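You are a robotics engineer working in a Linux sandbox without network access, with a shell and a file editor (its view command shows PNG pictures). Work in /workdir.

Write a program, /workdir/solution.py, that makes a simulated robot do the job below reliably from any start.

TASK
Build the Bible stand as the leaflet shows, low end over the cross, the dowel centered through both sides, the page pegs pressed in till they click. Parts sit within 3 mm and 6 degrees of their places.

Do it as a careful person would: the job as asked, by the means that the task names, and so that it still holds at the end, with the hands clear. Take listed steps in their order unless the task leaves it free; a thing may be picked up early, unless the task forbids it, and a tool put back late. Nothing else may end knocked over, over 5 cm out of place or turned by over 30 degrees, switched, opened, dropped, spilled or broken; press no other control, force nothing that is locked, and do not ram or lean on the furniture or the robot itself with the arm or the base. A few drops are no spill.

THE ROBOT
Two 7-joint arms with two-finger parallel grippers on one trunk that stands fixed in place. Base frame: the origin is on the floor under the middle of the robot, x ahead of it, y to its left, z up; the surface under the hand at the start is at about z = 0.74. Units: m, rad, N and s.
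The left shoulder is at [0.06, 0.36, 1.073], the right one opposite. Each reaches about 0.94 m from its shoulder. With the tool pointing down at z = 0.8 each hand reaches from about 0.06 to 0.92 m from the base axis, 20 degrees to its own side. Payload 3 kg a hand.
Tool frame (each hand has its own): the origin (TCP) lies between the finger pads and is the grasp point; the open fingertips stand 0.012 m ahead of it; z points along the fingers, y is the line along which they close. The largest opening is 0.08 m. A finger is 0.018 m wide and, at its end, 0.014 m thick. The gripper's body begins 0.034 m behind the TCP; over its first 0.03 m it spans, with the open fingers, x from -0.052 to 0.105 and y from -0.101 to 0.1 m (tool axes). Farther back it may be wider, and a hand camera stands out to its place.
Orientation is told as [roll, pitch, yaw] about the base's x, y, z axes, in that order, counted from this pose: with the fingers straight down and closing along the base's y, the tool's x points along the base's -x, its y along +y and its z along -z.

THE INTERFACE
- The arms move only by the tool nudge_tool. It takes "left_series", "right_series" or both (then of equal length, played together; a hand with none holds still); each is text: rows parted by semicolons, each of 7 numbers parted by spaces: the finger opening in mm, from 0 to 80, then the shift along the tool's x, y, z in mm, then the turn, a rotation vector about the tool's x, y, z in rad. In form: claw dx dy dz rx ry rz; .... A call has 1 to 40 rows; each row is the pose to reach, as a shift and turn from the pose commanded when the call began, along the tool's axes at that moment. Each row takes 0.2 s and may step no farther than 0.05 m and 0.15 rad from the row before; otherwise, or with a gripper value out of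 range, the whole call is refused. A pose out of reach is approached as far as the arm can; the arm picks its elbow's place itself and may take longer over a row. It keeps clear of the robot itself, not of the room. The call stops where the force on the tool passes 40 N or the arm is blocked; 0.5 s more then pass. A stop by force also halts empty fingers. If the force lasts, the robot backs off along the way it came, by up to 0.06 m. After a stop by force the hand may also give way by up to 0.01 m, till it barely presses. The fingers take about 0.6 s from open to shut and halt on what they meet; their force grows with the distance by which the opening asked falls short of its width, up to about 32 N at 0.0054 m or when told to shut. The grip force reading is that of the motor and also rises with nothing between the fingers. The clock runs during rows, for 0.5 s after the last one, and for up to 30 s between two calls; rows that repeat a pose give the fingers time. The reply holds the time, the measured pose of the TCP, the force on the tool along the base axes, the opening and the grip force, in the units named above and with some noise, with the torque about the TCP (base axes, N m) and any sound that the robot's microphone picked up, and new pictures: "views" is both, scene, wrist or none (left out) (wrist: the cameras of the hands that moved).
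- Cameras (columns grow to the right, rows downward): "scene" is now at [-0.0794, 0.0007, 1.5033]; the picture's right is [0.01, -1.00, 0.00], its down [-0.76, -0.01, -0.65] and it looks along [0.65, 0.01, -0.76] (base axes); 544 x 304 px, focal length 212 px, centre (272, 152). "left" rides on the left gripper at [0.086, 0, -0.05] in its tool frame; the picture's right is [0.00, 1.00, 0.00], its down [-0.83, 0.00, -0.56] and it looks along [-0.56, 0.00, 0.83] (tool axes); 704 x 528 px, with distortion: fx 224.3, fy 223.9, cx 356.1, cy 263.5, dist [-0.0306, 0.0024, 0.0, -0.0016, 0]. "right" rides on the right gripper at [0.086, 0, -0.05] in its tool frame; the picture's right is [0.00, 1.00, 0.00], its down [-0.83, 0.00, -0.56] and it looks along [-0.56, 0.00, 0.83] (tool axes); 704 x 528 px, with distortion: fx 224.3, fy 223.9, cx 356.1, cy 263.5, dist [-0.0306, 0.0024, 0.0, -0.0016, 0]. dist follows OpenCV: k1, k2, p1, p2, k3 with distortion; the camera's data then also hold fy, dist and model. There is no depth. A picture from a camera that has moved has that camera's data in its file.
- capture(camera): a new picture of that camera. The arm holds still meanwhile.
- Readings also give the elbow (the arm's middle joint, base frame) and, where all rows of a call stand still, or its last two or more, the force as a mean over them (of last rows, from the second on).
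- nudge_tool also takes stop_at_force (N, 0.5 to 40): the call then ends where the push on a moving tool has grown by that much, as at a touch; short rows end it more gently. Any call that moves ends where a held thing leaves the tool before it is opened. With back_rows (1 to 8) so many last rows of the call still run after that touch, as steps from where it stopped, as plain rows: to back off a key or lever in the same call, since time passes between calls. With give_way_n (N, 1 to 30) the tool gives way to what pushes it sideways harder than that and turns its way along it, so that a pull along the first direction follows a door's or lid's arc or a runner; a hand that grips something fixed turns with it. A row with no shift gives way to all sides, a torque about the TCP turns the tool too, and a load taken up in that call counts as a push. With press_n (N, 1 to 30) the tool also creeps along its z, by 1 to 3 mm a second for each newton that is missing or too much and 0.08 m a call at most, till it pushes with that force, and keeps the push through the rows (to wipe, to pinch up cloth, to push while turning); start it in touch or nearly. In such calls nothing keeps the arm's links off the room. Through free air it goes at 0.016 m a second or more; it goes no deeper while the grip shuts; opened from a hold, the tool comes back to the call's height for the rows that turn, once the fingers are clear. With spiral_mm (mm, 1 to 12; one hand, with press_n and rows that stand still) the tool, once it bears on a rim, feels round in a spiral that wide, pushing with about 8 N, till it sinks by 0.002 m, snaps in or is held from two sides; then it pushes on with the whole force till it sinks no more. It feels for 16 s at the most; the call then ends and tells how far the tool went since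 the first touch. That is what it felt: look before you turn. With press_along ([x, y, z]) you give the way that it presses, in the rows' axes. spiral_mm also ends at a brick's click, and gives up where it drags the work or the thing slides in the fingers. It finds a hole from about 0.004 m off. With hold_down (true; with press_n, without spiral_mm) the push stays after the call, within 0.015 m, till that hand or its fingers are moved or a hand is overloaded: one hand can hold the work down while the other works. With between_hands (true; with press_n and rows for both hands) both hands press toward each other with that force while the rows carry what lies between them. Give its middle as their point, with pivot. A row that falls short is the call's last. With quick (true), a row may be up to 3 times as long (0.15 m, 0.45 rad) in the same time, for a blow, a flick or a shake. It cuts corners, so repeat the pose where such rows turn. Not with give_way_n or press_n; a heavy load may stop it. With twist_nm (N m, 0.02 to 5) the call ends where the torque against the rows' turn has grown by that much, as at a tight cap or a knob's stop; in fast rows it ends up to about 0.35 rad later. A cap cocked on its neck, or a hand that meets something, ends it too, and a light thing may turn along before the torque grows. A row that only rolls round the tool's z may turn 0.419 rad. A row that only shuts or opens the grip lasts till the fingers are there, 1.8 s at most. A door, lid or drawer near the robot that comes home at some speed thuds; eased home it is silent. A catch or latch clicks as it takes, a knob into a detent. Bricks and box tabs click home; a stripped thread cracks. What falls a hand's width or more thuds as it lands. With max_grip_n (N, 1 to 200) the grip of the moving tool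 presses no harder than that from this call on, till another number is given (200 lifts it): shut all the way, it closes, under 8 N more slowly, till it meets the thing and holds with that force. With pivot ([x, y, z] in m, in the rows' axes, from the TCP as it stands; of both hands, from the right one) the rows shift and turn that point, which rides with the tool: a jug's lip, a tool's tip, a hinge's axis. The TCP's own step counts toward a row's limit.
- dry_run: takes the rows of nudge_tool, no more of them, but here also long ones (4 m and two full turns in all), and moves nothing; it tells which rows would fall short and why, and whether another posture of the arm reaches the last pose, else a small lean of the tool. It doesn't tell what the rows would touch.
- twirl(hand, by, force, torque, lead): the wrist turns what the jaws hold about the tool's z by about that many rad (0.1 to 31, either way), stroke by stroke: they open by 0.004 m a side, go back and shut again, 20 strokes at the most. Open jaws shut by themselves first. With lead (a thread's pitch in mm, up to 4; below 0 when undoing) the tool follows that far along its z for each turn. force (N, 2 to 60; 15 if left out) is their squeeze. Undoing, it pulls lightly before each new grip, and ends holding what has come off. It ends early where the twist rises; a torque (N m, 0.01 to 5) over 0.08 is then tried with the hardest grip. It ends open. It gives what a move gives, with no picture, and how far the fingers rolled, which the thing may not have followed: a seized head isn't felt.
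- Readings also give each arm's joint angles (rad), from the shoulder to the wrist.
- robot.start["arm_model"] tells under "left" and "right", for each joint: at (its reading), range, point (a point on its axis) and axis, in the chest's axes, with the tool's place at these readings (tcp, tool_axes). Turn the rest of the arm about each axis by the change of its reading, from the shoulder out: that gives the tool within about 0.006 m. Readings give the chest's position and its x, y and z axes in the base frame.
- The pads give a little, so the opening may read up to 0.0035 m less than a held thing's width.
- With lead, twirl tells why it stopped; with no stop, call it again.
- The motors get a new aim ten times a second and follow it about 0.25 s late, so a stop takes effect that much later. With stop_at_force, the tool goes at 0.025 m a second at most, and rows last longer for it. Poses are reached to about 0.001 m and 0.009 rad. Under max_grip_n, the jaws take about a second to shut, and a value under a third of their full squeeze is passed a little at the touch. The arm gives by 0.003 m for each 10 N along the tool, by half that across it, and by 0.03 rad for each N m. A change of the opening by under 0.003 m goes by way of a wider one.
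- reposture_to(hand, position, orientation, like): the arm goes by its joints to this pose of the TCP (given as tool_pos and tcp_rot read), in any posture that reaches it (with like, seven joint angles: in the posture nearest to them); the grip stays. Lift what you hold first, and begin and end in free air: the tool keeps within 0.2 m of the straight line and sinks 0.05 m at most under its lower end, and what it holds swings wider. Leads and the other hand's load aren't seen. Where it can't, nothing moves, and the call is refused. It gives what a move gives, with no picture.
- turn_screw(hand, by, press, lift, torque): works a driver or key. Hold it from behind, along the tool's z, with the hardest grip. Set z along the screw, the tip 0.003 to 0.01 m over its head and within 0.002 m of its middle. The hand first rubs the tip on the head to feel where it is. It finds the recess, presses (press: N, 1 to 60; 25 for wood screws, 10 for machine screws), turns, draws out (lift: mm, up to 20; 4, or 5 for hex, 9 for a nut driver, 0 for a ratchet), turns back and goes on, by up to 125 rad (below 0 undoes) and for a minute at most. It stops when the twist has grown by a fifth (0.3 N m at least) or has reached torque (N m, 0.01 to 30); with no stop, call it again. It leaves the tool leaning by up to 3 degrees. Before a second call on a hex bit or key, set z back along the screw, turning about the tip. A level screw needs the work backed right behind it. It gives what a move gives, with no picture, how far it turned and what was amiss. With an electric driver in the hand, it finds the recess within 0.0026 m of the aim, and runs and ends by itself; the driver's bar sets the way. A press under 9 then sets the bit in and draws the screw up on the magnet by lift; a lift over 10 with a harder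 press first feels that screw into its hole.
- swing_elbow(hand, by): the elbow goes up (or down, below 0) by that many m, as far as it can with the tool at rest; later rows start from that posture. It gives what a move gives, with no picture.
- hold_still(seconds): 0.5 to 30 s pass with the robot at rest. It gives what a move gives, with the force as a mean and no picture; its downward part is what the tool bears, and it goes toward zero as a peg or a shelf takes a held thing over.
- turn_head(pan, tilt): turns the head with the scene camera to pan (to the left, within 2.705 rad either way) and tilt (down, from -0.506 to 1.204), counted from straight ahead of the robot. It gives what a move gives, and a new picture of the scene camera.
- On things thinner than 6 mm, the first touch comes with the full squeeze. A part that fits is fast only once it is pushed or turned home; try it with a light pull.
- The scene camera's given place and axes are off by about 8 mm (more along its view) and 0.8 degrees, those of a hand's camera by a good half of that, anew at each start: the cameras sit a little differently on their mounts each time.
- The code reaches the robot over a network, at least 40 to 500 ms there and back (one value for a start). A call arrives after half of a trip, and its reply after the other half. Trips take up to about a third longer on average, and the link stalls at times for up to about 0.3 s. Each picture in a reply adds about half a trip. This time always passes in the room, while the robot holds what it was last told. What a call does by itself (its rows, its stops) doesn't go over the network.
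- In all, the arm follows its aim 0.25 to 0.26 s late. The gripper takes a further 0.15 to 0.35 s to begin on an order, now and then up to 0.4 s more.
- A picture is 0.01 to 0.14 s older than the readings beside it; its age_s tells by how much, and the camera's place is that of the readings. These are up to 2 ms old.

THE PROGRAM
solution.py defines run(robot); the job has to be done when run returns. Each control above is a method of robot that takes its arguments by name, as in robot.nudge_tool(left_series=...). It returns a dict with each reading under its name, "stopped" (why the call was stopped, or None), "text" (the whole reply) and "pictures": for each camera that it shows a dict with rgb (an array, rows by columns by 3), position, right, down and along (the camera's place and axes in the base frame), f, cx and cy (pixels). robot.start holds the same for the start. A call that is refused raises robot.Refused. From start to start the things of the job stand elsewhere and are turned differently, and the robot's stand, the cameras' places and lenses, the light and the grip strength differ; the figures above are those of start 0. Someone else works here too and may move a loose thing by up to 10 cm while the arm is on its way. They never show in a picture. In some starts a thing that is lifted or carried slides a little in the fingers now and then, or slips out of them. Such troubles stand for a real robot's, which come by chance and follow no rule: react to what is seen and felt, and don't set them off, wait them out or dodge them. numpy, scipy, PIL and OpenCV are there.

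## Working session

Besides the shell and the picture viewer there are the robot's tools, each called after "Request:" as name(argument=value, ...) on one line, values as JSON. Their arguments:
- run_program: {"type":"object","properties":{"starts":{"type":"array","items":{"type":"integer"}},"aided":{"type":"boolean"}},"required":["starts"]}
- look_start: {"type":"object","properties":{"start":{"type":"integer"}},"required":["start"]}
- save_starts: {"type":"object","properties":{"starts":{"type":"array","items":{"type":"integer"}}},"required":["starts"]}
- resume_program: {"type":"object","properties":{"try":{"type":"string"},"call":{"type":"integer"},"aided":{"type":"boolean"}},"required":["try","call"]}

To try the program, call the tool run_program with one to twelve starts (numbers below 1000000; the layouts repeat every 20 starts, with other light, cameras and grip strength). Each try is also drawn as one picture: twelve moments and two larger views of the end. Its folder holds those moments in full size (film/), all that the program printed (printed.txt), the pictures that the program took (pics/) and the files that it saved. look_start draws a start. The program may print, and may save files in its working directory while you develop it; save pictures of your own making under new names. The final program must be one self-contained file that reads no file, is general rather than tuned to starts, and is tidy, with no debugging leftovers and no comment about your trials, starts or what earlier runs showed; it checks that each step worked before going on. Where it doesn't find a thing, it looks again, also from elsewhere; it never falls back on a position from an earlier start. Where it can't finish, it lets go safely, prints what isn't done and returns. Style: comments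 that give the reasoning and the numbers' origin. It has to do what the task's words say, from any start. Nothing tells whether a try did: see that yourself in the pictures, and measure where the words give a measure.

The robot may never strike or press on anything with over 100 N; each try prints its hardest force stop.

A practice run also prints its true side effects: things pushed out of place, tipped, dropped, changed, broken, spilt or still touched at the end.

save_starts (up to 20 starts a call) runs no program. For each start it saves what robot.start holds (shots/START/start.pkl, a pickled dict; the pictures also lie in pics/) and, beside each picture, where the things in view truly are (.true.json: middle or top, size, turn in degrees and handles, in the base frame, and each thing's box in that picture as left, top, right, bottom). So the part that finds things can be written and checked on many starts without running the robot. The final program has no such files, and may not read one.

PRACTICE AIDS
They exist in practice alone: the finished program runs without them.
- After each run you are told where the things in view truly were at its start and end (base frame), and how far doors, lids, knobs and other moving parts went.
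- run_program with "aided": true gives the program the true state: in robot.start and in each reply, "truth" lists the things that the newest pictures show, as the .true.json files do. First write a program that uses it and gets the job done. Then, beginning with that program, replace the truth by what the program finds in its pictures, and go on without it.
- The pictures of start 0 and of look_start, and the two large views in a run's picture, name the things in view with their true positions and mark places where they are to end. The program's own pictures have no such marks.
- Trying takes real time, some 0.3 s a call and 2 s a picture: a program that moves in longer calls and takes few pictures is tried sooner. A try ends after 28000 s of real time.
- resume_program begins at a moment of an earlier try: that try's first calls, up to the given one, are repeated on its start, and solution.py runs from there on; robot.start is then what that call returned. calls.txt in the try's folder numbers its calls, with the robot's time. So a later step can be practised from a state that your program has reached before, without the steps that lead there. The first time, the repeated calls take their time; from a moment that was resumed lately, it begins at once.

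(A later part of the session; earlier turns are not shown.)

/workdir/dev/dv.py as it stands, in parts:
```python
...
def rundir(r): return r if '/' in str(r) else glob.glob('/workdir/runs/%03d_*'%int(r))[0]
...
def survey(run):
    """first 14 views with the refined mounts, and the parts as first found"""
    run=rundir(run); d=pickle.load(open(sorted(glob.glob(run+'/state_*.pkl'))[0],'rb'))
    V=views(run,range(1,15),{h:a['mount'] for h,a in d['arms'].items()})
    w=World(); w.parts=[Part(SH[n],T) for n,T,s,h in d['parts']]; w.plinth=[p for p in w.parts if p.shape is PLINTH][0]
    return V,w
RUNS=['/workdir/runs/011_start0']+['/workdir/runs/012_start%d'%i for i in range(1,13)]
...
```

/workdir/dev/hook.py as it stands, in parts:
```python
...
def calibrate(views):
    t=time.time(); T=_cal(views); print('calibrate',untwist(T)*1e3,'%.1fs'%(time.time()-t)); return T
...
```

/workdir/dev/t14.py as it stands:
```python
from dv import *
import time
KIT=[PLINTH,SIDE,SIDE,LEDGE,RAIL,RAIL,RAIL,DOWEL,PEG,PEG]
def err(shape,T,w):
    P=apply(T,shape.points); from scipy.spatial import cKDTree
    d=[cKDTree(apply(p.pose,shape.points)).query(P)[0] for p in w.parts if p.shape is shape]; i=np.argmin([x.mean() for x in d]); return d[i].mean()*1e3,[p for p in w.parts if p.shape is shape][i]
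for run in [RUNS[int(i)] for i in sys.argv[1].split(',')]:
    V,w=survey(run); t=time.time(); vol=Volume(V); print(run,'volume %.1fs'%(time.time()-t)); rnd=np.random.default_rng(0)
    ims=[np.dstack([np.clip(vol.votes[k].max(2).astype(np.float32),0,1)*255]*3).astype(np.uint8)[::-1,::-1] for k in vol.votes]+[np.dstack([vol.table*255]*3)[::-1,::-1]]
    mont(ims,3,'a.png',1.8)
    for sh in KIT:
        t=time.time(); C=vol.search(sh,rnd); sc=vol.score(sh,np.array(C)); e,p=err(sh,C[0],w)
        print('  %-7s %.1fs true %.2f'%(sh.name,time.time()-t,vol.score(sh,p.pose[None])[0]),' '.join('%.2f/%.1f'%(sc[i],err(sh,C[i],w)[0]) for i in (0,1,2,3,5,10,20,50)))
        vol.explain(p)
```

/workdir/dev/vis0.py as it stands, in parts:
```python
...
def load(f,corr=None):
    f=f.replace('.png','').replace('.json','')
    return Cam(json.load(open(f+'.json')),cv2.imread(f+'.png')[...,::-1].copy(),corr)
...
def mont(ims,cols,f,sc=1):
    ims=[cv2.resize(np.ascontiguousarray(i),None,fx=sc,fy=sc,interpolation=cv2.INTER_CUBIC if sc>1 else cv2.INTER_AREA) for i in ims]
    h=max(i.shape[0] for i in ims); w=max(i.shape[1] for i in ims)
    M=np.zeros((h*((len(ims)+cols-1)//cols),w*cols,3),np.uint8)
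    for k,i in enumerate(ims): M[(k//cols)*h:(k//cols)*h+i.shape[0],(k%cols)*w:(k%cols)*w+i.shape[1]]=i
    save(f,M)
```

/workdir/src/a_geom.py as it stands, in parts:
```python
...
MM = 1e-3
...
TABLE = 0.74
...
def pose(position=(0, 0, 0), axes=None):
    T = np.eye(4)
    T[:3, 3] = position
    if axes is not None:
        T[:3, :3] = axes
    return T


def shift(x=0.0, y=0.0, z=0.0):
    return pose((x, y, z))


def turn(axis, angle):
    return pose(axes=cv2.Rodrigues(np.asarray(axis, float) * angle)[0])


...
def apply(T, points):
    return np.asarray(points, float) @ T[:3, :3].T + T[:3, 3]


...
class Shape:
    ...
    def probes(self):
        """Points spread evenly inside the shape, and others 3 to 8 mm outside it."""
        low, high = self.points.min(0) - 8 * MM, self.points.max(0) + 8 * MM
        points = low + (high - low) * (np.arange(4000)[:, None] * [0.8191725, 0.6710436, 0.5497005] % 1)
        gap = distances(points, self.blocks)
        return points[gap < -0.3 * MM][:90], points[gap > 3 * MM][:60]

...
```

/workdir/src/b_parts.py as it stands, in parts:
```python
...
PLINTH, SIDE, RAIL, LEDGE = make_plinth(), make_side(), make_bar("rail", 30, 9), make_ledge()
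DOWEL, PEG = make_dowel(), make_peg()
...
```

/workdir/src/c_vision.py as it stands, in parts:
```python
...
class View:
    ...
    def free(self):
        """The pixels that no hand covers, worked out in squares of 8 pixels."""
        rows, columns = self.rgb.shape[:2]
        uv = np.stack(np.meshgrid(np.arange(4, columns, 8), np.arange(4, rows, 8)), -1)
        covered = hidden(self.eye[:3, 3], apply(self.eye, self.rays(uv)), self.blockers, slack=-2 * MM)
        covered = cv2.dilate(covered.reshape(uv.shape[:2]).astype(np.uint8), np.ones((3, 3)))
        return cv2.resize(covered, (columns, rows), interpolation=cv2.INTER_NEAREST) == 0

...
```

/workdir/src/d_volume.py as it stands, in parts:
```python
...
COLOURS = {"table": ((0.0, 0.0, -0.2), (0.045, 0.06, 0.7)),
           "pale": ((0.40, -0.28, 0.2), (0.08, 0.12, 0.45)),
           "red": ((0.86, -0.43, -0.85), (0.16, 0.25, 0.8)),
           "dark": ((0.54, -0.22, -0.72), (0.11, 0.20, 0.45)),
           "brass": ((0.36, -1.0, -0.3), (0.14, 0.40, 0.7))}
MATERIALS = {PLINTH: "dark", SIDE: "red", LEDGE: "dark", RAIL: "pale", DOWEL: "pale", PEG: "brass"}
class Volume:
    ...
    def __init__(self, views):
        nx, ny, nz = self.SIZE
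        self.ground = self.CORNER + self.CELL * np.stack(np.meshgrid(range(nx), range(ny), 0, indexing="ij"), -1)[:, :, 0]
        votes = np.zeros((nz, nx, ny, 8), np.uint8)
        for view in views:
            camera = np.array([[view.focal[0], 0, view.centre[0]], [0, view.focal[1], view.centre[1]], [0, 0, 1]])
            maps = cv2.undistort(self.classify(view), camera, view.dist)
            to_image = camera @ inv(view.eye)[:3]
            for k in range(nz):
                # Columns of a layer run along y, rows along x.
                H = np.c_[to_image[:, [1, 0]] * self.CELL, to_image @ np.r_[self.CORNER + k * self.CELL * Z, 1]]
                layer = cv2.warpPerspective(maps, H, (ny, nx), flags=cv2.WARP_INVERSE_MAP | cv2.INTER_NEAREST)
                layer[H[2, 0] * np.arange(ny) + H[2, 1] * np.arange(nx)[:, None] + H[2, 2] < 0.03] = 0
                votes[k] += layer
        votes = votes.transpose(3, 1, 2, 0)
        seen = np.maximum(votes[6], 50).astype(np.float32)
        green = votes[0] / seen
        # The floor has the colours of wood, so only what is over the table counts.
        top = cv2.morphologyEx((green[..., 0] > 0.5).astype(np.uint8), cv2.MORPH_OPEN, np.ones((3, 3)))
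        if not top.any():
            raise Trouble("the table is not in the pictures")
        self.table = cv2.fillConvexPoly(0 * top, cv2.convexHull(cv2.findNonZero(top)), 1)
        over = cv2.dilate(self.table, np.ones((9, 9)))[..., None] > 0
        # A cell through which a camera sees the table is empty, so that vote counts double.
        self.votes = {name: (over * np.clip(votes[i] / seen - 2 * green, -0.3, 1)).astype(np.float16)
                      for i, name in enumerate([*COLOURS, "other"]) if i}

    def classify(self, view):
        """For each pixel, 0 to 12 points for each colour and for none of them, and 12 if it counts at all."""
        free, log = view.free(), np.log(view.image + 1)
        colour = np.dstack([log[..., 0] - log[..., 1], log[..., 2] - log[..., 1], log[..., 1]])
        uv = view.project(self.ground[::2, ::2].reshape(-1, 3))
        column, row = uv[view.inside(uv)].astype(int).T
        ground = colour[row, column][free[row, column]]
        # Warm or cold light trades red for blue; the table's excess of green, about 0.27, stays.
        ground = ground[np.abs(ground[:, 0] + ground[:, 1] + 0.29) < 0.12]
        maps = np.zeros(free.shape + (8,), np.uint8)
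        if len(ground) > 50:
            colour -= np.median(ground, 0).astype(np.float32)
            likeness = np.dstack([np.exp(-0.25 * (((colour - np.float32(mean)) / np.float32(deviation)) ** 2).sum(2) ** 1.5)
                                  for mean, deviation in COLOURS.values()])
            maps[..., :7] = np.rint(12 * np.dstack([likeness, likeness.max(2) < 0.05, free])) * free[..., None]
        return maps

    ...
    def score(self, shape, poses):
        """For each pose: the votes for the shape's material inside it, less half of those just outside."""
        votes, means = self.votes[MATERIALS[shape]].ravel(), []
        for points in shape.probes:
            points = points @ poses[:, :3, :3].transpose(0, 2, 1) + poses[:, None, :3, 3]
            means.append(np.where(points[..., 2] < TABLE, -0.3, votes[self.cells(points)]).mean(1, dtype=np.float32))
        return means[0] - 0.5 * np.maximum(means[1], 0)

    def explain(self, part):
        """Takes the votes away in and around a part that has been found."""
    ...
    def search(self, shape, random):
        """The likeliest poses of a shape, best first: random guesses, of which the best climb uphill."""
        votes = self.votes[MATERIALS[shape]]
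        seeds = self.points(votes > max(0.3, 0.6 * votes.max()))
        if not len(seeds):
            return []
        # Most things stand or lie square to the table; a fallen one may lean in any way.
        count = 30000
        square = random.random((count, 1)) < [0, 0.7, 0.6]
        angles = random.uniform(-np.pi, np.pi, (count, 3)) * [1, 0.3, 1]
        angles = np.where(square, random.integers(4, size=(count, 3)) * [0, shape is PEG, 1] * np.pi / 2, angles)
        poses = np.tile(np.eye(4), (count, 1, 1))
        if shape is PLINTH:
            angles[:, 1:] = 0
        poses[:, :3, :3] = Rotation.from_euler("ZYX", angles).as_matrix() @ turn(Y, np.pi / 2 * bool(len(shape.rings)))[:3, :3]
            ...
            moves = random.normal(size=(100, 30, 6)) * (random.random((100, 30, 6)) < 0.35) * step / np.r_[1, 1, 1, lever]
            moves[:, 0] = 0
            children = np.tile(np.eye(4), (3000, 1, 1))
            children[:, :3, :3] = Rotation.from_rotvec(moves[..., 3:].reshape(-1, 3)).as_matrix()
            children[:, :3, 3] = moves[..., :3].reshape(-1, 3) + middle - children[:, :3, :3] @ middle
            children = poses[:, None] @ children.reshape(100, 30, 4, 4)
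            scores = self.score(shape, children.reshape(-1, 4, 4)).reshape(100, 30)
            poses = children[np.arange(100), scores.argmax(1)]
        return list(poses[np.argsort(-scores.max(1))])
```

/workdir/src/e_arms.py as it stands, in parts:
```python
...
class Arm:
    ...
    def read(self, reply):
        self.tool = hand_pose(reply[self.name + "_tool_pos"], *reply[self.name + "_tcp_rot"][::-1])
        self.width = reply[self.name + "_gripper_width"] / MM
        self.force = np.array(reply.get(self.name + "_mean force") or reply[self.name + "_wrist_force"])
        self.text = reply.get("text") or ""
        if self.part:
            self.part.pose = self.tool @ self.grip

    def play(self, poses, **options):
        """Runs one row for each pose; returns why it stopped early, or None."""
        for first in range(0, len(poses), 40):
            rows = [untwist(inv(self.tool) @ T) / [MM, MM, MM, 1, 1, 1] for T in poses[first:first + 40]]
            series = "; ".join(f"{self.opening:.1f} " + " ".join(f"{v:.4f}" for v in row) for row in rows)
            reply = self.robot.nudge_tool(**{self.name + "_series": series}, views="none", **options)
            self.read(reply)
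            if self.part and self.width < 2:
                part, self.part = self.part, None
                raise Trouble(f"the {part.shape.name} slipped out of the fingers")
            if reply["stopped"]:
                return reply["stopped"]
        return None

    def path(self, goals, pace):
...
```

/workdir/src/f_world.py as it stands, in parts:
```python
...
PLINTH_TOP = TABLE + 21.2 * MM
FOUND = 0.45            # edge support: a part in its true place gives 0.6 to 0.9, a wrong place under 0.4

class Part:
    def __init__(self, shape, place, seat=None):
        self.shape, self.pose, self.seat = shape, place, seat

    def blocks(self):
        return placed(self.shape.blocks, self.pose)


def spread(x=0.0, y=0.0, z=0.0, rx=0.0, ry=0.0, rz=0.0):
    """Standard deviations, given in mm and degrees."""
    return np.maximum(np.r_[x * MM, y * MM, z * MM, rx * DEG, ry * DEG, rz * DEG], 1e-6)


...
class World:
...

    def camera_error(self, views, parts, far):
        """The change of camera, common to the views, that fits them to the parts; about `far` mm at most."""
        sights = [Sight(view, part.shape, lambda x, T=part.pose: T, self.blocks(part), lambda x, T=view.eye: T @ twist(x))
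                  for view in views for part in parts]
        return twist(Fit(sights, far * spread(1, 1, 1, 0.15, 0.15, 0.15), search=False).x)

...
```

View /workdir/dev/a.png

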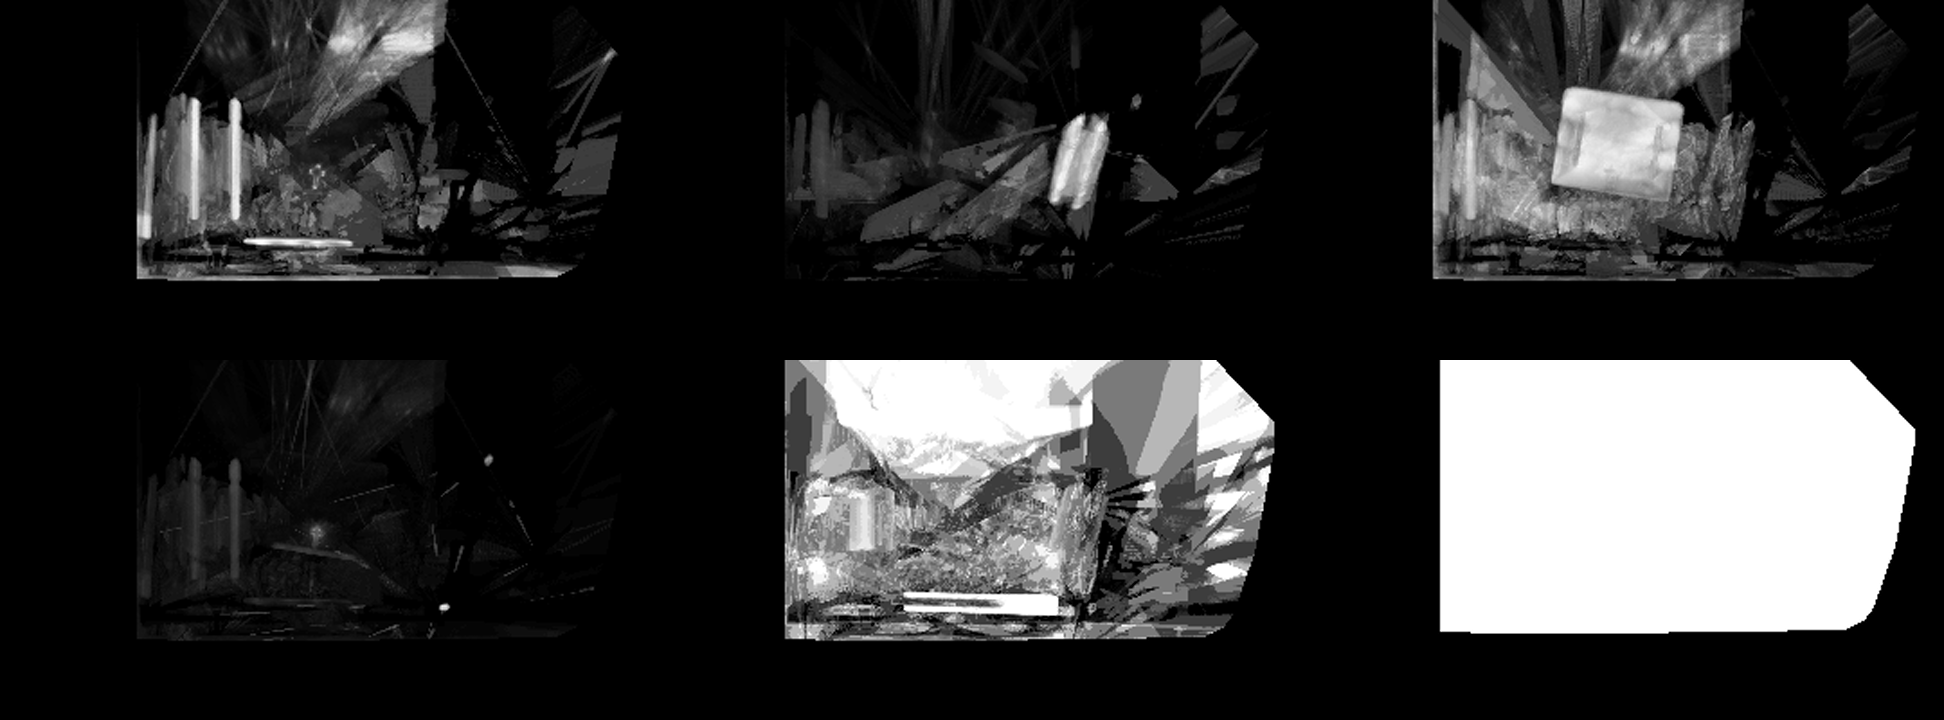

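```bash
cd /workdir && python3 - <<'EOF'
s=open('/workdir/src/d_volume.py').read()
s=s.replace('''        self.table = cv2.fillConvexPoly(0 * top, cv2.convexHull(cv2.findNonZero(top)), 1)
        over = cv2.dilate(self.table, np.ones((9, 9)))[..., None] > 0
''','''        self.table = cv2.fillConvexPoly(0 * top, cv2.convexHull(cv2.findNonZero(top)), 1)
        over = self.table[..., None] > 0
        self.edges = (votes[7] / seen).astype(np.float16)
''')
s=s.replace('''            maps[..., :7] = np.rint(12 * np.dstack([likeness, likeness.max(2) < 0.05, free])) * free[..., None]
''','''            change = np.sqrt(sum(cv2.Sobel(view.image, -1, *axis, scale=1 / 8) ** 2 for axis in ((0, 1), (1, 0))).sum(2))
            edges = change ** 2 / (change ** 2 + (5 + 0.06 * view.image.mean(2)) ** 2)
            maps[:] = np.rint(12 * np.dstack([likeness, likeness.max(2) < 0.05, free, edges])) * free[..., None]
''')
s=s.replace('''        votes, means = self.votes[MATERIALS[shape]].ravel(), []
        for points in shape.probes:
            points = points @ poses[:, :3, :3].transpose(0, 2, 1) + poses[:, None, :3, 3]
            means.append(np.where(points[..., 2] < TABLE, -0.3, votes[self.cells(points)]).mean(1, dtype=np.float32))
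        return means[0] - 0.5 * np.maximum(means[1], 0)
''','''        votes, means = self.votes[MATERIALS[shape]], []
        for points, cells in zip(shape.probes, (votes, votes, self.edges)):
            points = points @ poses[:, :3, :3].transpose(0, 2, 1) + poses[:, None, :3, 3]
            means.append(np.where(points[..., 2] < TABLE - 2 * MM, -0.3, cells.ravel()[self.cells(points)]).mean(1, dtype=np.float32))
        return means[0] - 0.5 * np.maximum(means[1], 0) + means[2]
''')
open('/workdir/src/d_volume.py','w').write(s)
s=open('/workdir/src/a_geom.py').read()
s=s.replace('''        """Points spread evenly inside the shape, and others 3 to 8 mm outside it."""''','''        """Points spread evenly inside the shape, 3 to 8 mm outside it, and along its edges."""''')
s=s.replace('''points[gap > 3 * MM][:60]''','''points[gap > 3 * MM][:60], self.points[::1 + len(self.points) // 90]''')
open('/workdir/src/a_geom.py','w').write(s)
s=open('/workdir/dev/t14.py').read()
s=s.replace("    ims=[np.dstack([np.clip(vol","""    occ=vol.votes['other']>.55; cum=np.cumsum(occ.astype(np.float32)-.5,2); hm=(cum.argmax(2)+1)*(cum.max(2)>0)
    HM.append(cv2.applyColorMap(np.clip(np.sqrt(hm/88.)*255,0,255).astype(np.uint8),cv2.COLORMAP_TURBO)[::-1,::-1,::-1])
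    ims=[np.dstack([np.clip(vol""").replace("mont(ims,3,'a.png',1.8)","mont(HM,3,'a.png',1.8)").replace("for run in","HM=[]\nfor run in")
open('/workdir/dev/t14.py','w').write(s)
EOF
cd dev; python3 t14.py 2,8,0,5,9,12
```

```text
/workdir/runs/012_start2 volume 4.5s
  plinth  1.7s true 1.01 1.05/1.5 1.05/1.4 1.05/1.4 1.05/1.2 1.04/1.6 1.04/1.4 1.02/1.9 0.88/5.5
  side    1.6s true 1.19 1.20/0.9 1.20/1.3 1.20/1.6 1.20/1.0 1.20/1.8 1.19/1.0 1.18/1.3 1.04/8.9
  side    1.6s true 1.19 1.21/1.6 1.20/0.9 1.20/1.9 1.19/1.5 1.19/2.6 1.19/1.9 1.18/2.1 1.03/9.1
  ledge   1.7s true 0.89 0.89/275.1 0.88/400.8 0.86/407.3 0.86/425.9 0.86/399.2 0.85/383.5 0.83/397.5 0.80/379.5
  rail    1.4s true 1.23 1.30/3.7 1.29/3.7 1.29/3.0 1.28/2.2 1.26/1.2 1.23/3.3 1.19/2.1 1.12/3.8
  rail    1.6s true 1.23 1.29/3.4 1.29/4.2 1.28/1.8 1.28/2.5 1.25/0.9 1.22/4.7 1.19/3.8 1.11/2.2
  rail    1.5s true 1.23 1.30/3.7 1.29/2.8 1.29/3.5 1.28/3.4 1.26/1.7 1.23/5.4 1.19/1.9 1.13/2.6
  dowel   1.5s true 1.39 1.45/1.8 1.44/2.1 1.44/1.7 1.44/1.8 1.44/2.9 1.43/1.9 1.40/1.1 1.27/153.8
  peg     1.4s true 1.25 1.33/2.4 1.33/2.4 1.32/2.7 1.32/2.6 1.32/2.6 1.31/2.9 1.30/0.7 1.29/2.2
  peg     1.3s true 1.25 1.33/2.3 1.33/2.5 1.33/2.6 1.33/2.3 1.32/2.3 1.31/1.3 1.31/1.4 1.29/2.6
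/workdir/runs/012_start8 volume 4.0s
  plinth  1.5s true 1.19 1.23/1.2 1.23/1.0 1.22/1.4 1.22/0.9 1.22/0.5 1.22/0.9 1.20/1.6 1.11/4.6
  side    1.3s true 1.24 1.26/0.5 1.25/0.9 1.25/0.8 1.25/0.7 1.25/1.2 1.24/1.5 1.23/1.5 1.05/9.5
  side    1.4s true 1.24 1.26/1.6 1.26/1.3 1.25/0.9 1.25/1.2 1.25/0.9 1.25/1.5 1.23/2.0 1.11/7.7
  ledge   1.3s true 0.98 1.04/247.8 1.04/248.7 0.99/230.5 0.99/247.5 0.97/1.7 0.96/235.9 0.93/241.1 0.89/229.8
  rail    1.3s true 1.29 1.33/1.8 1.33/1.0 1.32/1.7 1.32/1.6 1.32/1.7 1.29/3.8 1.28/1.5 1.21/115.9
  rail    1.2s true 1.29 1.33/1.9 1.33/1.2 1.32/1.9 1.32/2.1 1.30/1.2 1.29/3.0 1.27/3.2 1.23/3.7
  rail    1.3s true 1.29 1.33/1.5 1.33/1.0 1.33/1.9 1.32/2.1 1.32/1.6 1.30/4.8 1.27/1.9 1.22/116.9
  dowel   1.3s true 1.41 1.50/2.2 1.49/2.4 1.49/1.4 1.49/0.8 1.48/1.5 1.47/1.7 1.45/1.5 1.33/144.1
  peg     1.1s true 1.35 1.44/1.5 1.44/1.3 1.43/1.4 1.43/1.4 1.43/1.2 1.42/2.7 1.42/1.4 1.41/0.9
  peg     1.0s true 1.35 1.44/1.5 1.44/1.3 1.43/1.6 1.43/2.4 1.43/1.5 1.42/2.4 1.42/2.7 1.41/1.2
/workdir/runs/011_start0 volume 2.9s
  plinth  1.2s true 1.18 1.22/1.0 1.22/1.8 1.21/1.9 1.21/1.6 1.21/2.4 1.20/1.8 1.16/4.0 0.93/10.7
  side    1.3s true 1.27 1.28/1.6 1.27/1.8 1.27/1.7 1.27/1.6 1.27/0.8 1.27/0.8 1.26/1.7 1.19/2.1
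  side    1.5s true 1.27 1.28/1.3 1.27/0.7 1.27/0.9 1.27/1.6 1.27/1.1 1.27/1.4 1.26/1.6 1.19/1.4
  ledge   1.6s true 0.96 1.20/431.6 1.19/433.0 1.19/435.4 1.18/428.1 1.17/423.6 1.11/453.8 1.07/425.2 1.02/403.0
  rail    1.5s true 1.25 1.34/2.8 1.34/2.6 1.33/2.9 1.33/2.5 1.32/3.2 1.30/2.3 1.28/1.2 1.18/5.5
  rail    1.6s true 1.25 1.34/2.3 1.34/2.5 1.34/2.5 1.34/2.4 1.33/2.5 1.31/4.0 1.28/1.4 1.23/2.6
  rail    1.5s true 1.25 1.34/2.5 1.34/2.5 1.33/2.7 1.33/2.3 1.33/2.7 1.32/1.8 1.29/5.2 1.22/126.6
  dowel   1.6s true 1.49 1.51/1.1 1.50/2.1 1.50/2.0 1.50/2.0 1.49/0.9 1.48/1.2 1.47/2.7 1.42/4.0
  peg     1.5s true 1.40 1.45/1.2 1.45/1.5 1.45/1.5 1.45/1.0 1.44/1.3 1.44/1.0 1.44/1.4 1.42/2.6
  peg     1.5s true 1.40 1.45/1.1 1.45/1.3 1.45/2.8 1.45/1.1 1.44/1.3 1.44/2.7 1.43/2.8 1.42/2.8
/workdir/runs/012_start5 volume 4.4s
  plinth  1.6s true 1.02 1.06/1.0 1.05/1.5 1.05/1.3 1.05/1.3 1.05/1.1 1.04/1.2 1.00/3.0 0.71/11.1
  side    1.6s true 1.21 1.23/1.6 1.23/0.9 1.22/1.1 1.22/0.9 1.22/1.4 1.22/1.0 1.21/1.3 1.05/8.8
  side    1.6s true 1.21 1.23/0.9 1.22/1.4 1.22/1.6 1.22/1.2 1.21/1.2 1.21/1.2 1.17/2.7 0.99/9.9
  ledge   1.6s true 0.68 0.89/370.6 0.89/367.9 0.89/251.6 0.89/364.4 0.88/394.2 0.88/250.2 0.85/365.7 0.81/340.3
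  rail    2.3s true 1.28 1.31/1.4 1.31/2.2 1.30/2.0 1.30/1.4 1.30/1.8 1.29/1.1 1.22/2.9 1.08/5.1
  rail    1.8s true 1.28 1.32/1.2 1.32/1.3 1.31/0.9 1.31/1.5 1.29/2.5 1.28/1.4 1.24/3.6 1.10/166.9
  rail    1.2s true 1.28 1.29/2.3 1.29/1.9 1.29/1.7 1.28/0.7 1.28/3.1 1.27/1.8 1.21/3.0 1.06/2.3
  dowel   1.2s true 1.28 1.39/1.3 1.39/1.8 1.39/1.0 1.38/1.3 1.37/1.4 1.36/1.8 1.34/1.6 1.24/163.1
  peg     1.2s true 1.32 1.37/1.6 1.37/1.5 1.37/1.2 1.37/1.3 1.36/1.4 1.35/1.2 1.35/1.6 1.33/2.7
  peg     1.4s true 1.32 1.37/1.5 1.37/1.6 1.37/1.2 1.37/1.4 1.36/2.6 1.36/1.2 1.35/2.5 1.34/2.8
/workdir/runs/012_start9 volume 3.8s
  plinth  1.3s true 1.14 1.18/1.7 1.18/1.4 1.17/1.5 1.17/1.2 1.17/1.1 1.16/1.6 1.12/3.6 0.94/11.1
  side    1.3s true 1.23 1.27/1.8 1.26/1.5 1.26/2.1 1.26/1.7 1.26/2.2 1.25/1.7 1.24/2.0 1.13/11.9
  side    1.3s true 1.23 1.26/1.6 1.26/1.7 1.26/1.0 1.26/1.7 1.25/1.7 1.25/0.9 1.22/2.6 1.13/8.3
  ledge   1.3s true 0.91 0.99/309.8 0.97/308.0 0.95/504.0 0.94/497.2 0.92/462.2 0.91/476.3 0.89/286.0 0.87/317.3
  rail    1.7s true 1.35 1.37/0.7 1.37/1.4 1.37/1.6 1.37/1.4 1.36/0.8 1.36/1.2 1.27/153.9 1.22/4.4
  rail    1.6s true 1.35 1.38/1.1 1.37/0.9 1.37/1.2 1.36/0.8 1.36/1.4 1.35/1.9 1.33/0.9 1.24/2.0
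  rail    1.3s true 1.35 1.37/1.4 1.36/1.6 1.36/1.3 1.36/1.5 1.36/1.0 1.33/0.9 1.27/153.1 1.15/2.5
  dowel   1.7s true 1.45 1.55/1.6 1.54/1.6 1.53/1.7 1.53/2.0 1.53/1.8 1.52/1.7 1.50/2.1 1.37/2.3
  peg     1.5s true 1.41 1.45/1.0 1.45/1.4 1.45/1.0 1.44/1.4 1.44/1.0 1.44/1.2 1.43/1.3 1.42/3.0
  peg     1.5s true 1.41 1.45/1.1 1.45/1.1 1.45/1.3 1.45/0.9 1.45/1.0 1.44/2.9 1.43/1.1 1.42/1.4
/workdir/runs/012_start12 volume 4.3s
  plinth  1.6s true 1.09 1.12/0.9 1.12/1.4 1.12/1.1 1.12/1.2 1.12/1.3 1.11/1.0 1.11/1.6 0.84/10.5
  side    1.6s true 1.34 1.36/1.1 1.36/1.0 1.36/1.4 1.36/1.1 1.36/1.2 1.35/1.0 1.34/1.5 1.23/2.2
  side    1.3s true 1.34 1.36/1.4 1.36/1.1 1.36/1.2 1.36/1.0 1.36/1.3 1.35/1.0 1.35/1.3 1.14/6.3
  ledge   1.3s true 0.87 0.95/257.2 0.92/258.8 0.91/259.0 0.88/256.0 0.88/255.2 0.85/203.7 0.84/197.5 0.80/218.1
  rail    1.2s true 1.32 1.39/2.1 1.39/2.2 1.38/2.4 1.38/2.5 1.36/1.3 1.34/0.8 1.31/4.5 1.27/3.1
  rail    1.4s true 1.32 1.39/1.9 1.38/1.6 1.38/2.6 1.38/1.7 1.37/2.3 1.37/2.2 1.34/1.2 1.28/3.5
  rail    1.5s true 1.32 1.39/2.3 1.38/1.8 1.38/2.5 1.37/3.0 1.37/3.1 1.36/2.2 1.32/2.9 1.29/1.4
  dowel   1.5s true 1.42 1.48/1.9 1.48/1.2 1.47/1.3 1.47/2.6 1.46/2.0 1.45/2.2 1.43/1.5 1.23/162.2
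  peg     1.2s true 1.27 1.36/2.5 1.35/2.7 1.35/2.4 1.35/2.6 1.35/1.4 1.34/2.5 1.34/2.7 1.33/1.1
  peg     1.2s true 1.27 1.35/2.3 1.35/2.4 1.35/2.4 1.35/2.3 1.35/2.5 1.34/2.6 1.34/2.7 1.32/1.4
```

View /workdir/dev/a.png

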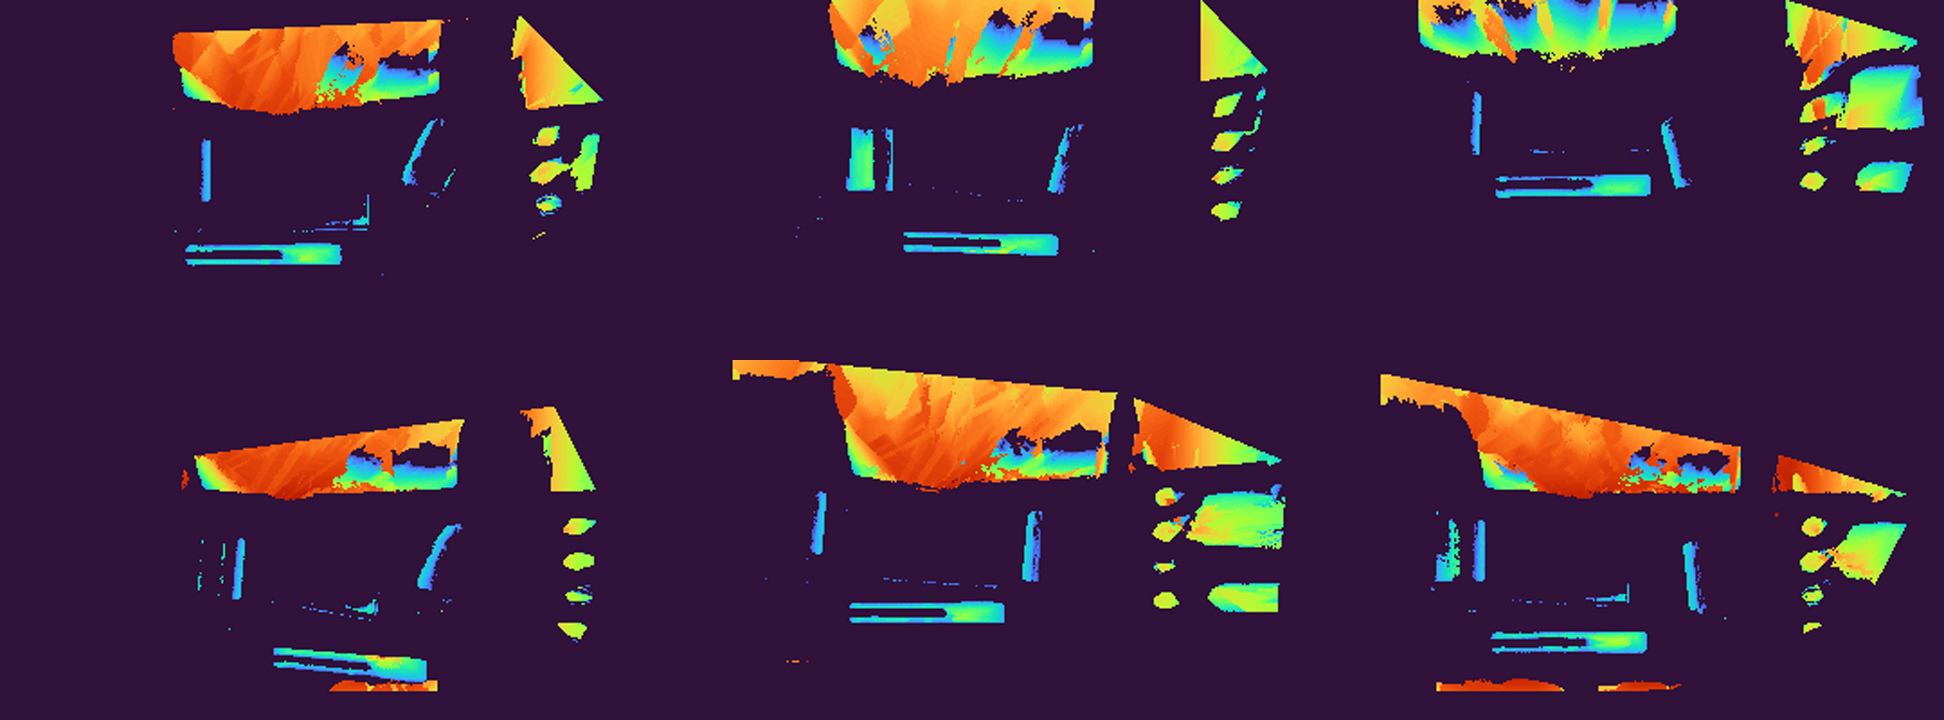

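```bash
cd /workdir && python3 - <<'EOF'
s=open('/workdir/src/d_volume.py').read()
old=s[s.index("        self.table = cv2.fillConvexPoly"):s.index("    def classify")]
new='''        table = cv2.fillConvexPoly(0 * top, cv2.convexHull(cv2.findNonZero(top)), 1)
        self.edges = (votes[7] / seen).astype(np.float16)
        # A cell through which a camera sees the table is empty, so that vote counts double.
        shares = [np.clip(votes[i] / seen - 2 * green, -0.3, 1).astype(np.float16) for i in range(1, 6)]
        # Other things are columns of other colours that reach down to the table.
        filled = np.cumsum(np.where(shares.pop() > 0.6, 1, -1), 2, dtype=np.int16)
        heights = (filled.argmax(2) + 1) * (filled.max(2) > 0) * cv2.erode(table, np.ones((13, 13)), borderValue=0)
        self.heights = cv2.morphologyEx(heights.astype(np.uint8), cv2.MORPH_OPEN, np.ones((3, 3)))
        # The leaflet shows the parts in their colours, so the search keeps out of tall things.
        tall = cv2.morphologyEx((self.heights * self.CELL > 0.06).astype(np.uint8), cv2.MORPH_CLOSE, np.ones((41, 41)))
        self.votes = {name: share * (table > tall)[..., None] for name, share in zip([*COLOURS][1:], shares)}

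    def clutter(self):
        """Points on the skin of the other things."""
        level, inner = np.arange(self.SIZE[2]), cv2.erode(self.heights, np.ones((3, 3)))
        skin = (level < self.heights[..., None]) & (level >= inner[..., None].astype(int) - 1)
        skin[1::2], skin[:, 1::2] = False, False
        return self.points(skin)

'''
s=s.replace(old,new)
s=s.replace('''        return means[0] - 0.5 * np.maximum(means[1], 0) + means[2]
''','''        hover = np.maximum(points[..., 2].min(1) - TABLE - 25 * MM, 0)
        return means[0] - 0.5 * np.maximum(means[1], 0) + means[2] - 3 * np.minimum(hover, 0.1)
''')
s=s.replace('''"""For each pose: the votes for the shape's material inside it, less half of those just outside."""''','''"""For each pose: the material inside, less half of it just outside, the edges, and a malus for hovering."""''')
s=s.replace("return list(poses[np.argsort(-scores.max(1))])","return poses[scores.max(1).argmax()]").replace("            return []\n","            return None\n").replace("The likeliest poses of a shape, best first:","The likeliest pose of a shape:")
open('/workdir/src/d_volume.py','w').write(s)
s=open('/workdir/src/f_world.py').read()
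s=s.replace('''    def camera_error(''','''    def discover(self, shape, volume, views):
        """Adds the likeliest part of this shape whose edges are there too."""
        random = np.random.default_rng(0)
        for _ in range(4):
            guess = volume.search(shape, random)
            if guess is None:
                return
            # Colours hardly tell a part from itself turned end over end or upside down; its edges do.
            middle = shift(*(shape.points.min(0) + shape.points.max(0)) / 2)
            flips = [np.eye(4)] + [middle @ turn(axis, np.pi) @ inv(middle) for axis in FLIPS.get(shape, [])]
            parts = [Part(shape, guess @ flip) for flip in flips]
            support, part = max(((self.refit(part, views, 2.5), part) for part in parts), key=lambda pair: pair[0])
            volume.explain(part)
            if support > FOUND:
                self.parts.append(part)
                return

    def refit(self, part, views, far):
        """Fits a loose part in all six ways, by about `far` mm at its ends; returns the support."""
        if part.shape is PLINTH:
            part.pose = level(shift(z=PLINTH_TOP - part.pose[2, 3]) @ part.pose)
            deviations = far * spread(1, 1, rz=0.6)
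        else:
            inside = part.shape.probes[0].var(0)
            deviations = far * MM / np.r_[1, 1, 1, 1.7 * np.sqrt(inside.sum() - inside)]
        fit = self.fit([part], views, part.pose @ shift(*part.shape.probes[0].mean(0)), deviations, search=far > 1)
        part.pose = fit.motion @ part.pose
        return fit.support

    def find_all(self, views):
        volume = Volume(views)
        self.clutter = volume.clutter()
        for shape in KIT:
            self.discover(shape, volume, views)
        self.plinth = self.parts[0]

    def camera_error(''')
s=s.replace('''

class Part:''','''KIT = [PLINTH, SIDE, SIDE, RAIL, RAIL, RAIL, DOWEL, LEDGE, PEG, PEG]
FLIPS = {PLINTH: [Z], RAIL: [X], LEDGE: [X], PEG: [X]}


class Part:''')
open('/workdir/src/f_world.py','w').write(s)
EOF
cd dev; cat >> dv.py <<'EOF'
def rawsurvey(run):
    run=rundir(run); f='/tmp/cal_%s.pkl'%run.split('/')[-1]; V,w=survey(run)
    try: M=pickle.load(open(f,'rb'))
    except Exception:
        M={h:calibrate([v for v in V if v.hand==h]) for h in ('left','right')}; pickle.dump(M,open(f,'wb'))
    for v in V: v.ref=v.eye; v.eye=v.nominal@M[v.hand]
    return V,w
def perr(part,w):
    from scipy.spatial import cKDTree
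    shape=part.shape; P=apply(part.pose,shape.points); c=[p for p in w.parts if p.shape is shape]
    if len(shape.rings):
        A=lambda T:apply(T,[[0,0,shape.points[:,2].min()],[0,0,shape.points[:,2].max()]])
        return 1e3*min(np.linalg.norm(A(part.pose)-a,axis=1).max() for p in c for a in ([A(p.pose),A(p.pose)[::-1]] if shape is DOWEL else [A(p.pose)]))
    return 1e3*min(np.linalg.norm(P-apply(p.pose@F,shape.points),axis=1).max() for p in c for F in ([np.eye(4),turn(Z,np.pi)] if shape in (RAIL,LEDGE) else [np.eye(4)]))
EOF
cat > t15.py <<'EOF'
from dv import *
import time
cv2.setNumThreads(1)
log=[]; old=World.refit
def refit(s,p,V,far): r=old(s,p,V,far); log.append('%s %.2f'%(p.shape.name[:3],r)); return r
World.refit=refit
for run in [RUNS[int(i)] for i in sys.argv[1].split(',')]:
    V,w=rawsurvey(run); t=time.time(); W=World(); log.clear(); W.find_all(V)
    print(run[-7:],'%.0fs'%(time.time()-t),len(W.clutter),' '.join(log)); print('     err',' '.join('%s %.1f'%(p.shape.name[:3],perr(p,w)) for p in W.parts),flush=True)
EOF
export OMP_NUM_THREADS=1 OPENBLAS_NUM_THREADS=1; (python3 t15.py 0,1,2,3,4,5 > /tmp/a.txt 2>&1 &) ; python3 t15.py 6,7,8,9,10,11,12 > /tmp/b.txt 2>&1; cat /tmp/a.txt /tmp/b.txt
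```

```text
_start0 30s 9575 pli 0.77 pli 0.65 sid 0.67 sid 0.46 rai 0.71 rai 0.58 rai 0.00 rai 0.48 rai 0.00 rai 0.67 dow 0.66 led 0.70 led 0.00 peg 0.80 peg 0.64 peg 0.00 peg 0.00 peg 0.87 peg 0.73
     err pli 0.2 sid 0.5 sid 5.5 rai 0.4 rai 34.0 rai 32.8 dow 0.5 led 421.7 peg 0.8 peg 0.8
_start1 31s 13965 pli 0.70 pli 0.59 sid 0.57 sid 0.00 sid 0.00 sid 0.70 rai 0.64 rai 0.51 rai 0.00 rai 0.47 rai 0.49 rai 0.48 dow 0.60 led 0.28 led 0.00 led 0.60 led 0.59 peg 0.70 peg 0.52 peg 0.80 peg 0.00
     err pli 0.3 sid 1.0 sid 1.1 rai 0.6 rai 34.3 rai 4.5 dow 1.2 led 411.6 peg 0.6 peg 0.9
_start2 27s 12839 pli 0.74 pli 0.62 sid 0.59 sid 0.32 sid 0.57 rai 0.70 rai 0.54 rai 0.37 rai 0.50 rai 0.45 rai 0.36 dow 0.67 led 0.52 led 0.42 peg 0.56 peg 0.72 peg 0.45 peg 0.70
     err pli 0.2 sid 0.9 sid 2.1 rai 1.0 rai 34.0 rai 11.6 dow 0.4 led 0.6 peg 0.4 peg 1.6
_start3 24s 11843 pli 0.71 pli 0.62 sid 0.62 sid 0.78 rai 0.67 rai 0.52 rai 0.00 rai 0.60 rai 0.00 rai 0.45 rai 0.00 rai 0.46 dow 0.72 led 0.42 led 0.84 peg 0.75 peg 0.56 peg 0.00 peg 0.62
     err pli 0.3 sid 1.9 sid 1.8 rai 1.3 rai 34.4 rai 34.5 dow 0.9 led 365.6 peg 1.0 peg 34.6
_start4 32s 15525 pli 0.70 pli 0.62 sid 0.57 sid 0.37 sid 0.38 sid 0.27 sid 0.00 rai 0.54 rai 0.66 rai 0.35 rai 0.59 rai 0.00 rai 0.00 rai 0.67 rai 0.00 dow 0.85 led 0.37 led 0.46 peg 0.68 peg 0.48 peg 0.51 peg 0.84
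     err pli 0.1 sid 1.1 rai 319.3 rai 319.4 rai 318.8 dow 1.5 led 391.2 peg 0.9 peg 35.0
_start5 33s 9311 pli 0.76 pli 0.63 sid 0.65 sid 0.61 rai 0.75 rai 0.59 rai 0.83 rai 0.64 rai 0.43 rai 0.69 dow 0.69 led 0.25 led 0.27 led 0.37 led 0.31 led 0.85 led 0.55 peg 0.57 peg 0.77 peg 0.36 peg 0.31 peg 0.00 peg 0.00 peg 0.36 peg 0.85
     err pli 0.3 sid 0.6 sid 4.0 rai 0.2 rai 0.8 rai 32.3 dow 0.9 led 371.0 peg 0.3 peg 1.7
_start6 24s 11221 pli 0.78 pli 0.66 sid 0.62 sid 0.58 rai 0.68 rai 0.53 rai 0.61 rai 0.61 rai 0.96 rai 0.41 dow 0.65 led 0.00 led 0.67 peg 0.72 peg 0.48 peg 0.93 peg 0.62
     err pli 0.1 sid 0.5 sid 2.3 rai 0.9 rai 5.3 rai 0.9 dow 0.7 led 359.8 peg 0.4 peg 1.2
_start7 37s 10594 pli 0.76 pli 0.66 sid 0.62 sid 0.00 sid 0.00 sid 0.00 sid 0.38 rai 0.66 rai 0.52 rai 0.72 rai 0.36 rai 0.00 rai 0.33 rai 0.87 rai 0.39 dow 0.62 led 0.56 led 0.45 peg 0.55 peg 0.71 peg 0.37 peg 0.92
     err pli 0.2 sid 0.8 rai 0.4 rai 3.7 rai 3.5 dow 0.3 led 0.7 peg 0.6 peg 1.2
_start8 28s 10484 pli 0.72 pli 0.62 sid 0.63 sid 0.00 sid 0.89 rai 0.72 rai 0.58 rai 0.84 rai 0.35 rai 0.00 rai 0.45 rai 0.49 rai 0.50 dow 0.64 led 0.49 led 0.66 peg 0.74 peg 0.54 peg 0.89 peg 0.00
     err pli 0.3 sid 0.8 sid 1.1 rai 0.8 rai 1.0 rai 33.1 dow 1.3 led 363.5 peg 1.4 peg 2.6
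_start9 33s 18089 pli 0.78 pli 0.65 sid 0.63 sid 0.00 sid 0.00 sid 0.38 sid 0.00 rai 0.73 rai 0.57 rai 0.74 rai 0.26 rai 0.00 rai 0.37 rai 0.62 rai 0.19 dow 0.71 led 0.64 led 0.78 peg 0.73 peg 0.51 peg 0.00 peg 0.00 peg 0.00 peg 0.00 peg 0.91 peg 0.00
     err pli 0.2 sid 0.5 rai 0.9 rai 1.2 rai 2.9 dow 0.6 led 427.0 peg 1.3 peg 2.3
start10 26s 9416 pli 0.69 pli 0.59 sid 0.56 sid 0.18 sid 0.56 rai 0.50 rai 0.62 rai 0.29 rai 0.46 rai 0.40 rai 0.53 dow 0.79 led 0.73 led 0.66 peg 0.67 peg 0.46 peg 0.83 peg 0.47
     err pli 0.6 sid 1.0 sid 2.6 rai 287.3 rai 282.5 rai 283.0 dow 2.9 led 359.6 peg 0.5 peg 1.6
start11 32s 3965 pli 0.59 pli 0.52 sid 0.57 sid 0.28 sid 0.34 sid 0.54 rai 0.61 rai 0.48 rai 0.00 rai 0.59 rai 0.45 rai 0.40 rai 0.72 rai 0.00 dow 0.67 led 0.46 led 0.58 peg 0.68 peg 0.62 peg 0.53 peg 0.45
     err pli 0.6 sid 0.8 sid 4.7 rai 1.0 rai 33.9 rai 4.5 dow 2.2 led 415.8 peg 1.0 peg 1.7
start12 39s 11451 pli 0.75 pli 0.62 sid 0.64 sid 0.00 sid 0.00 sid 0.00 sid 0.00 rai 0.71 rai 0.55 rai 0.34 rai 0.30 rai 0.35 rai 0.26 rai 0.27 rai 0.23 rai 0.33 rai 0.24 rai 0.34 rai 0.30 rai 0.35 rai 0.26 rai 0.27 rai 0.23 rai 0.33 rai 0.24 dow 0.68 led 0.00 led 0.79 peg 0.60 peg 0.75 peg 0.32 peg 0.94
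     err pli 0.1 sid 0.6 rai 1.0 dow 0.2 led 379.8 peg 0.6 peg 0.7
```

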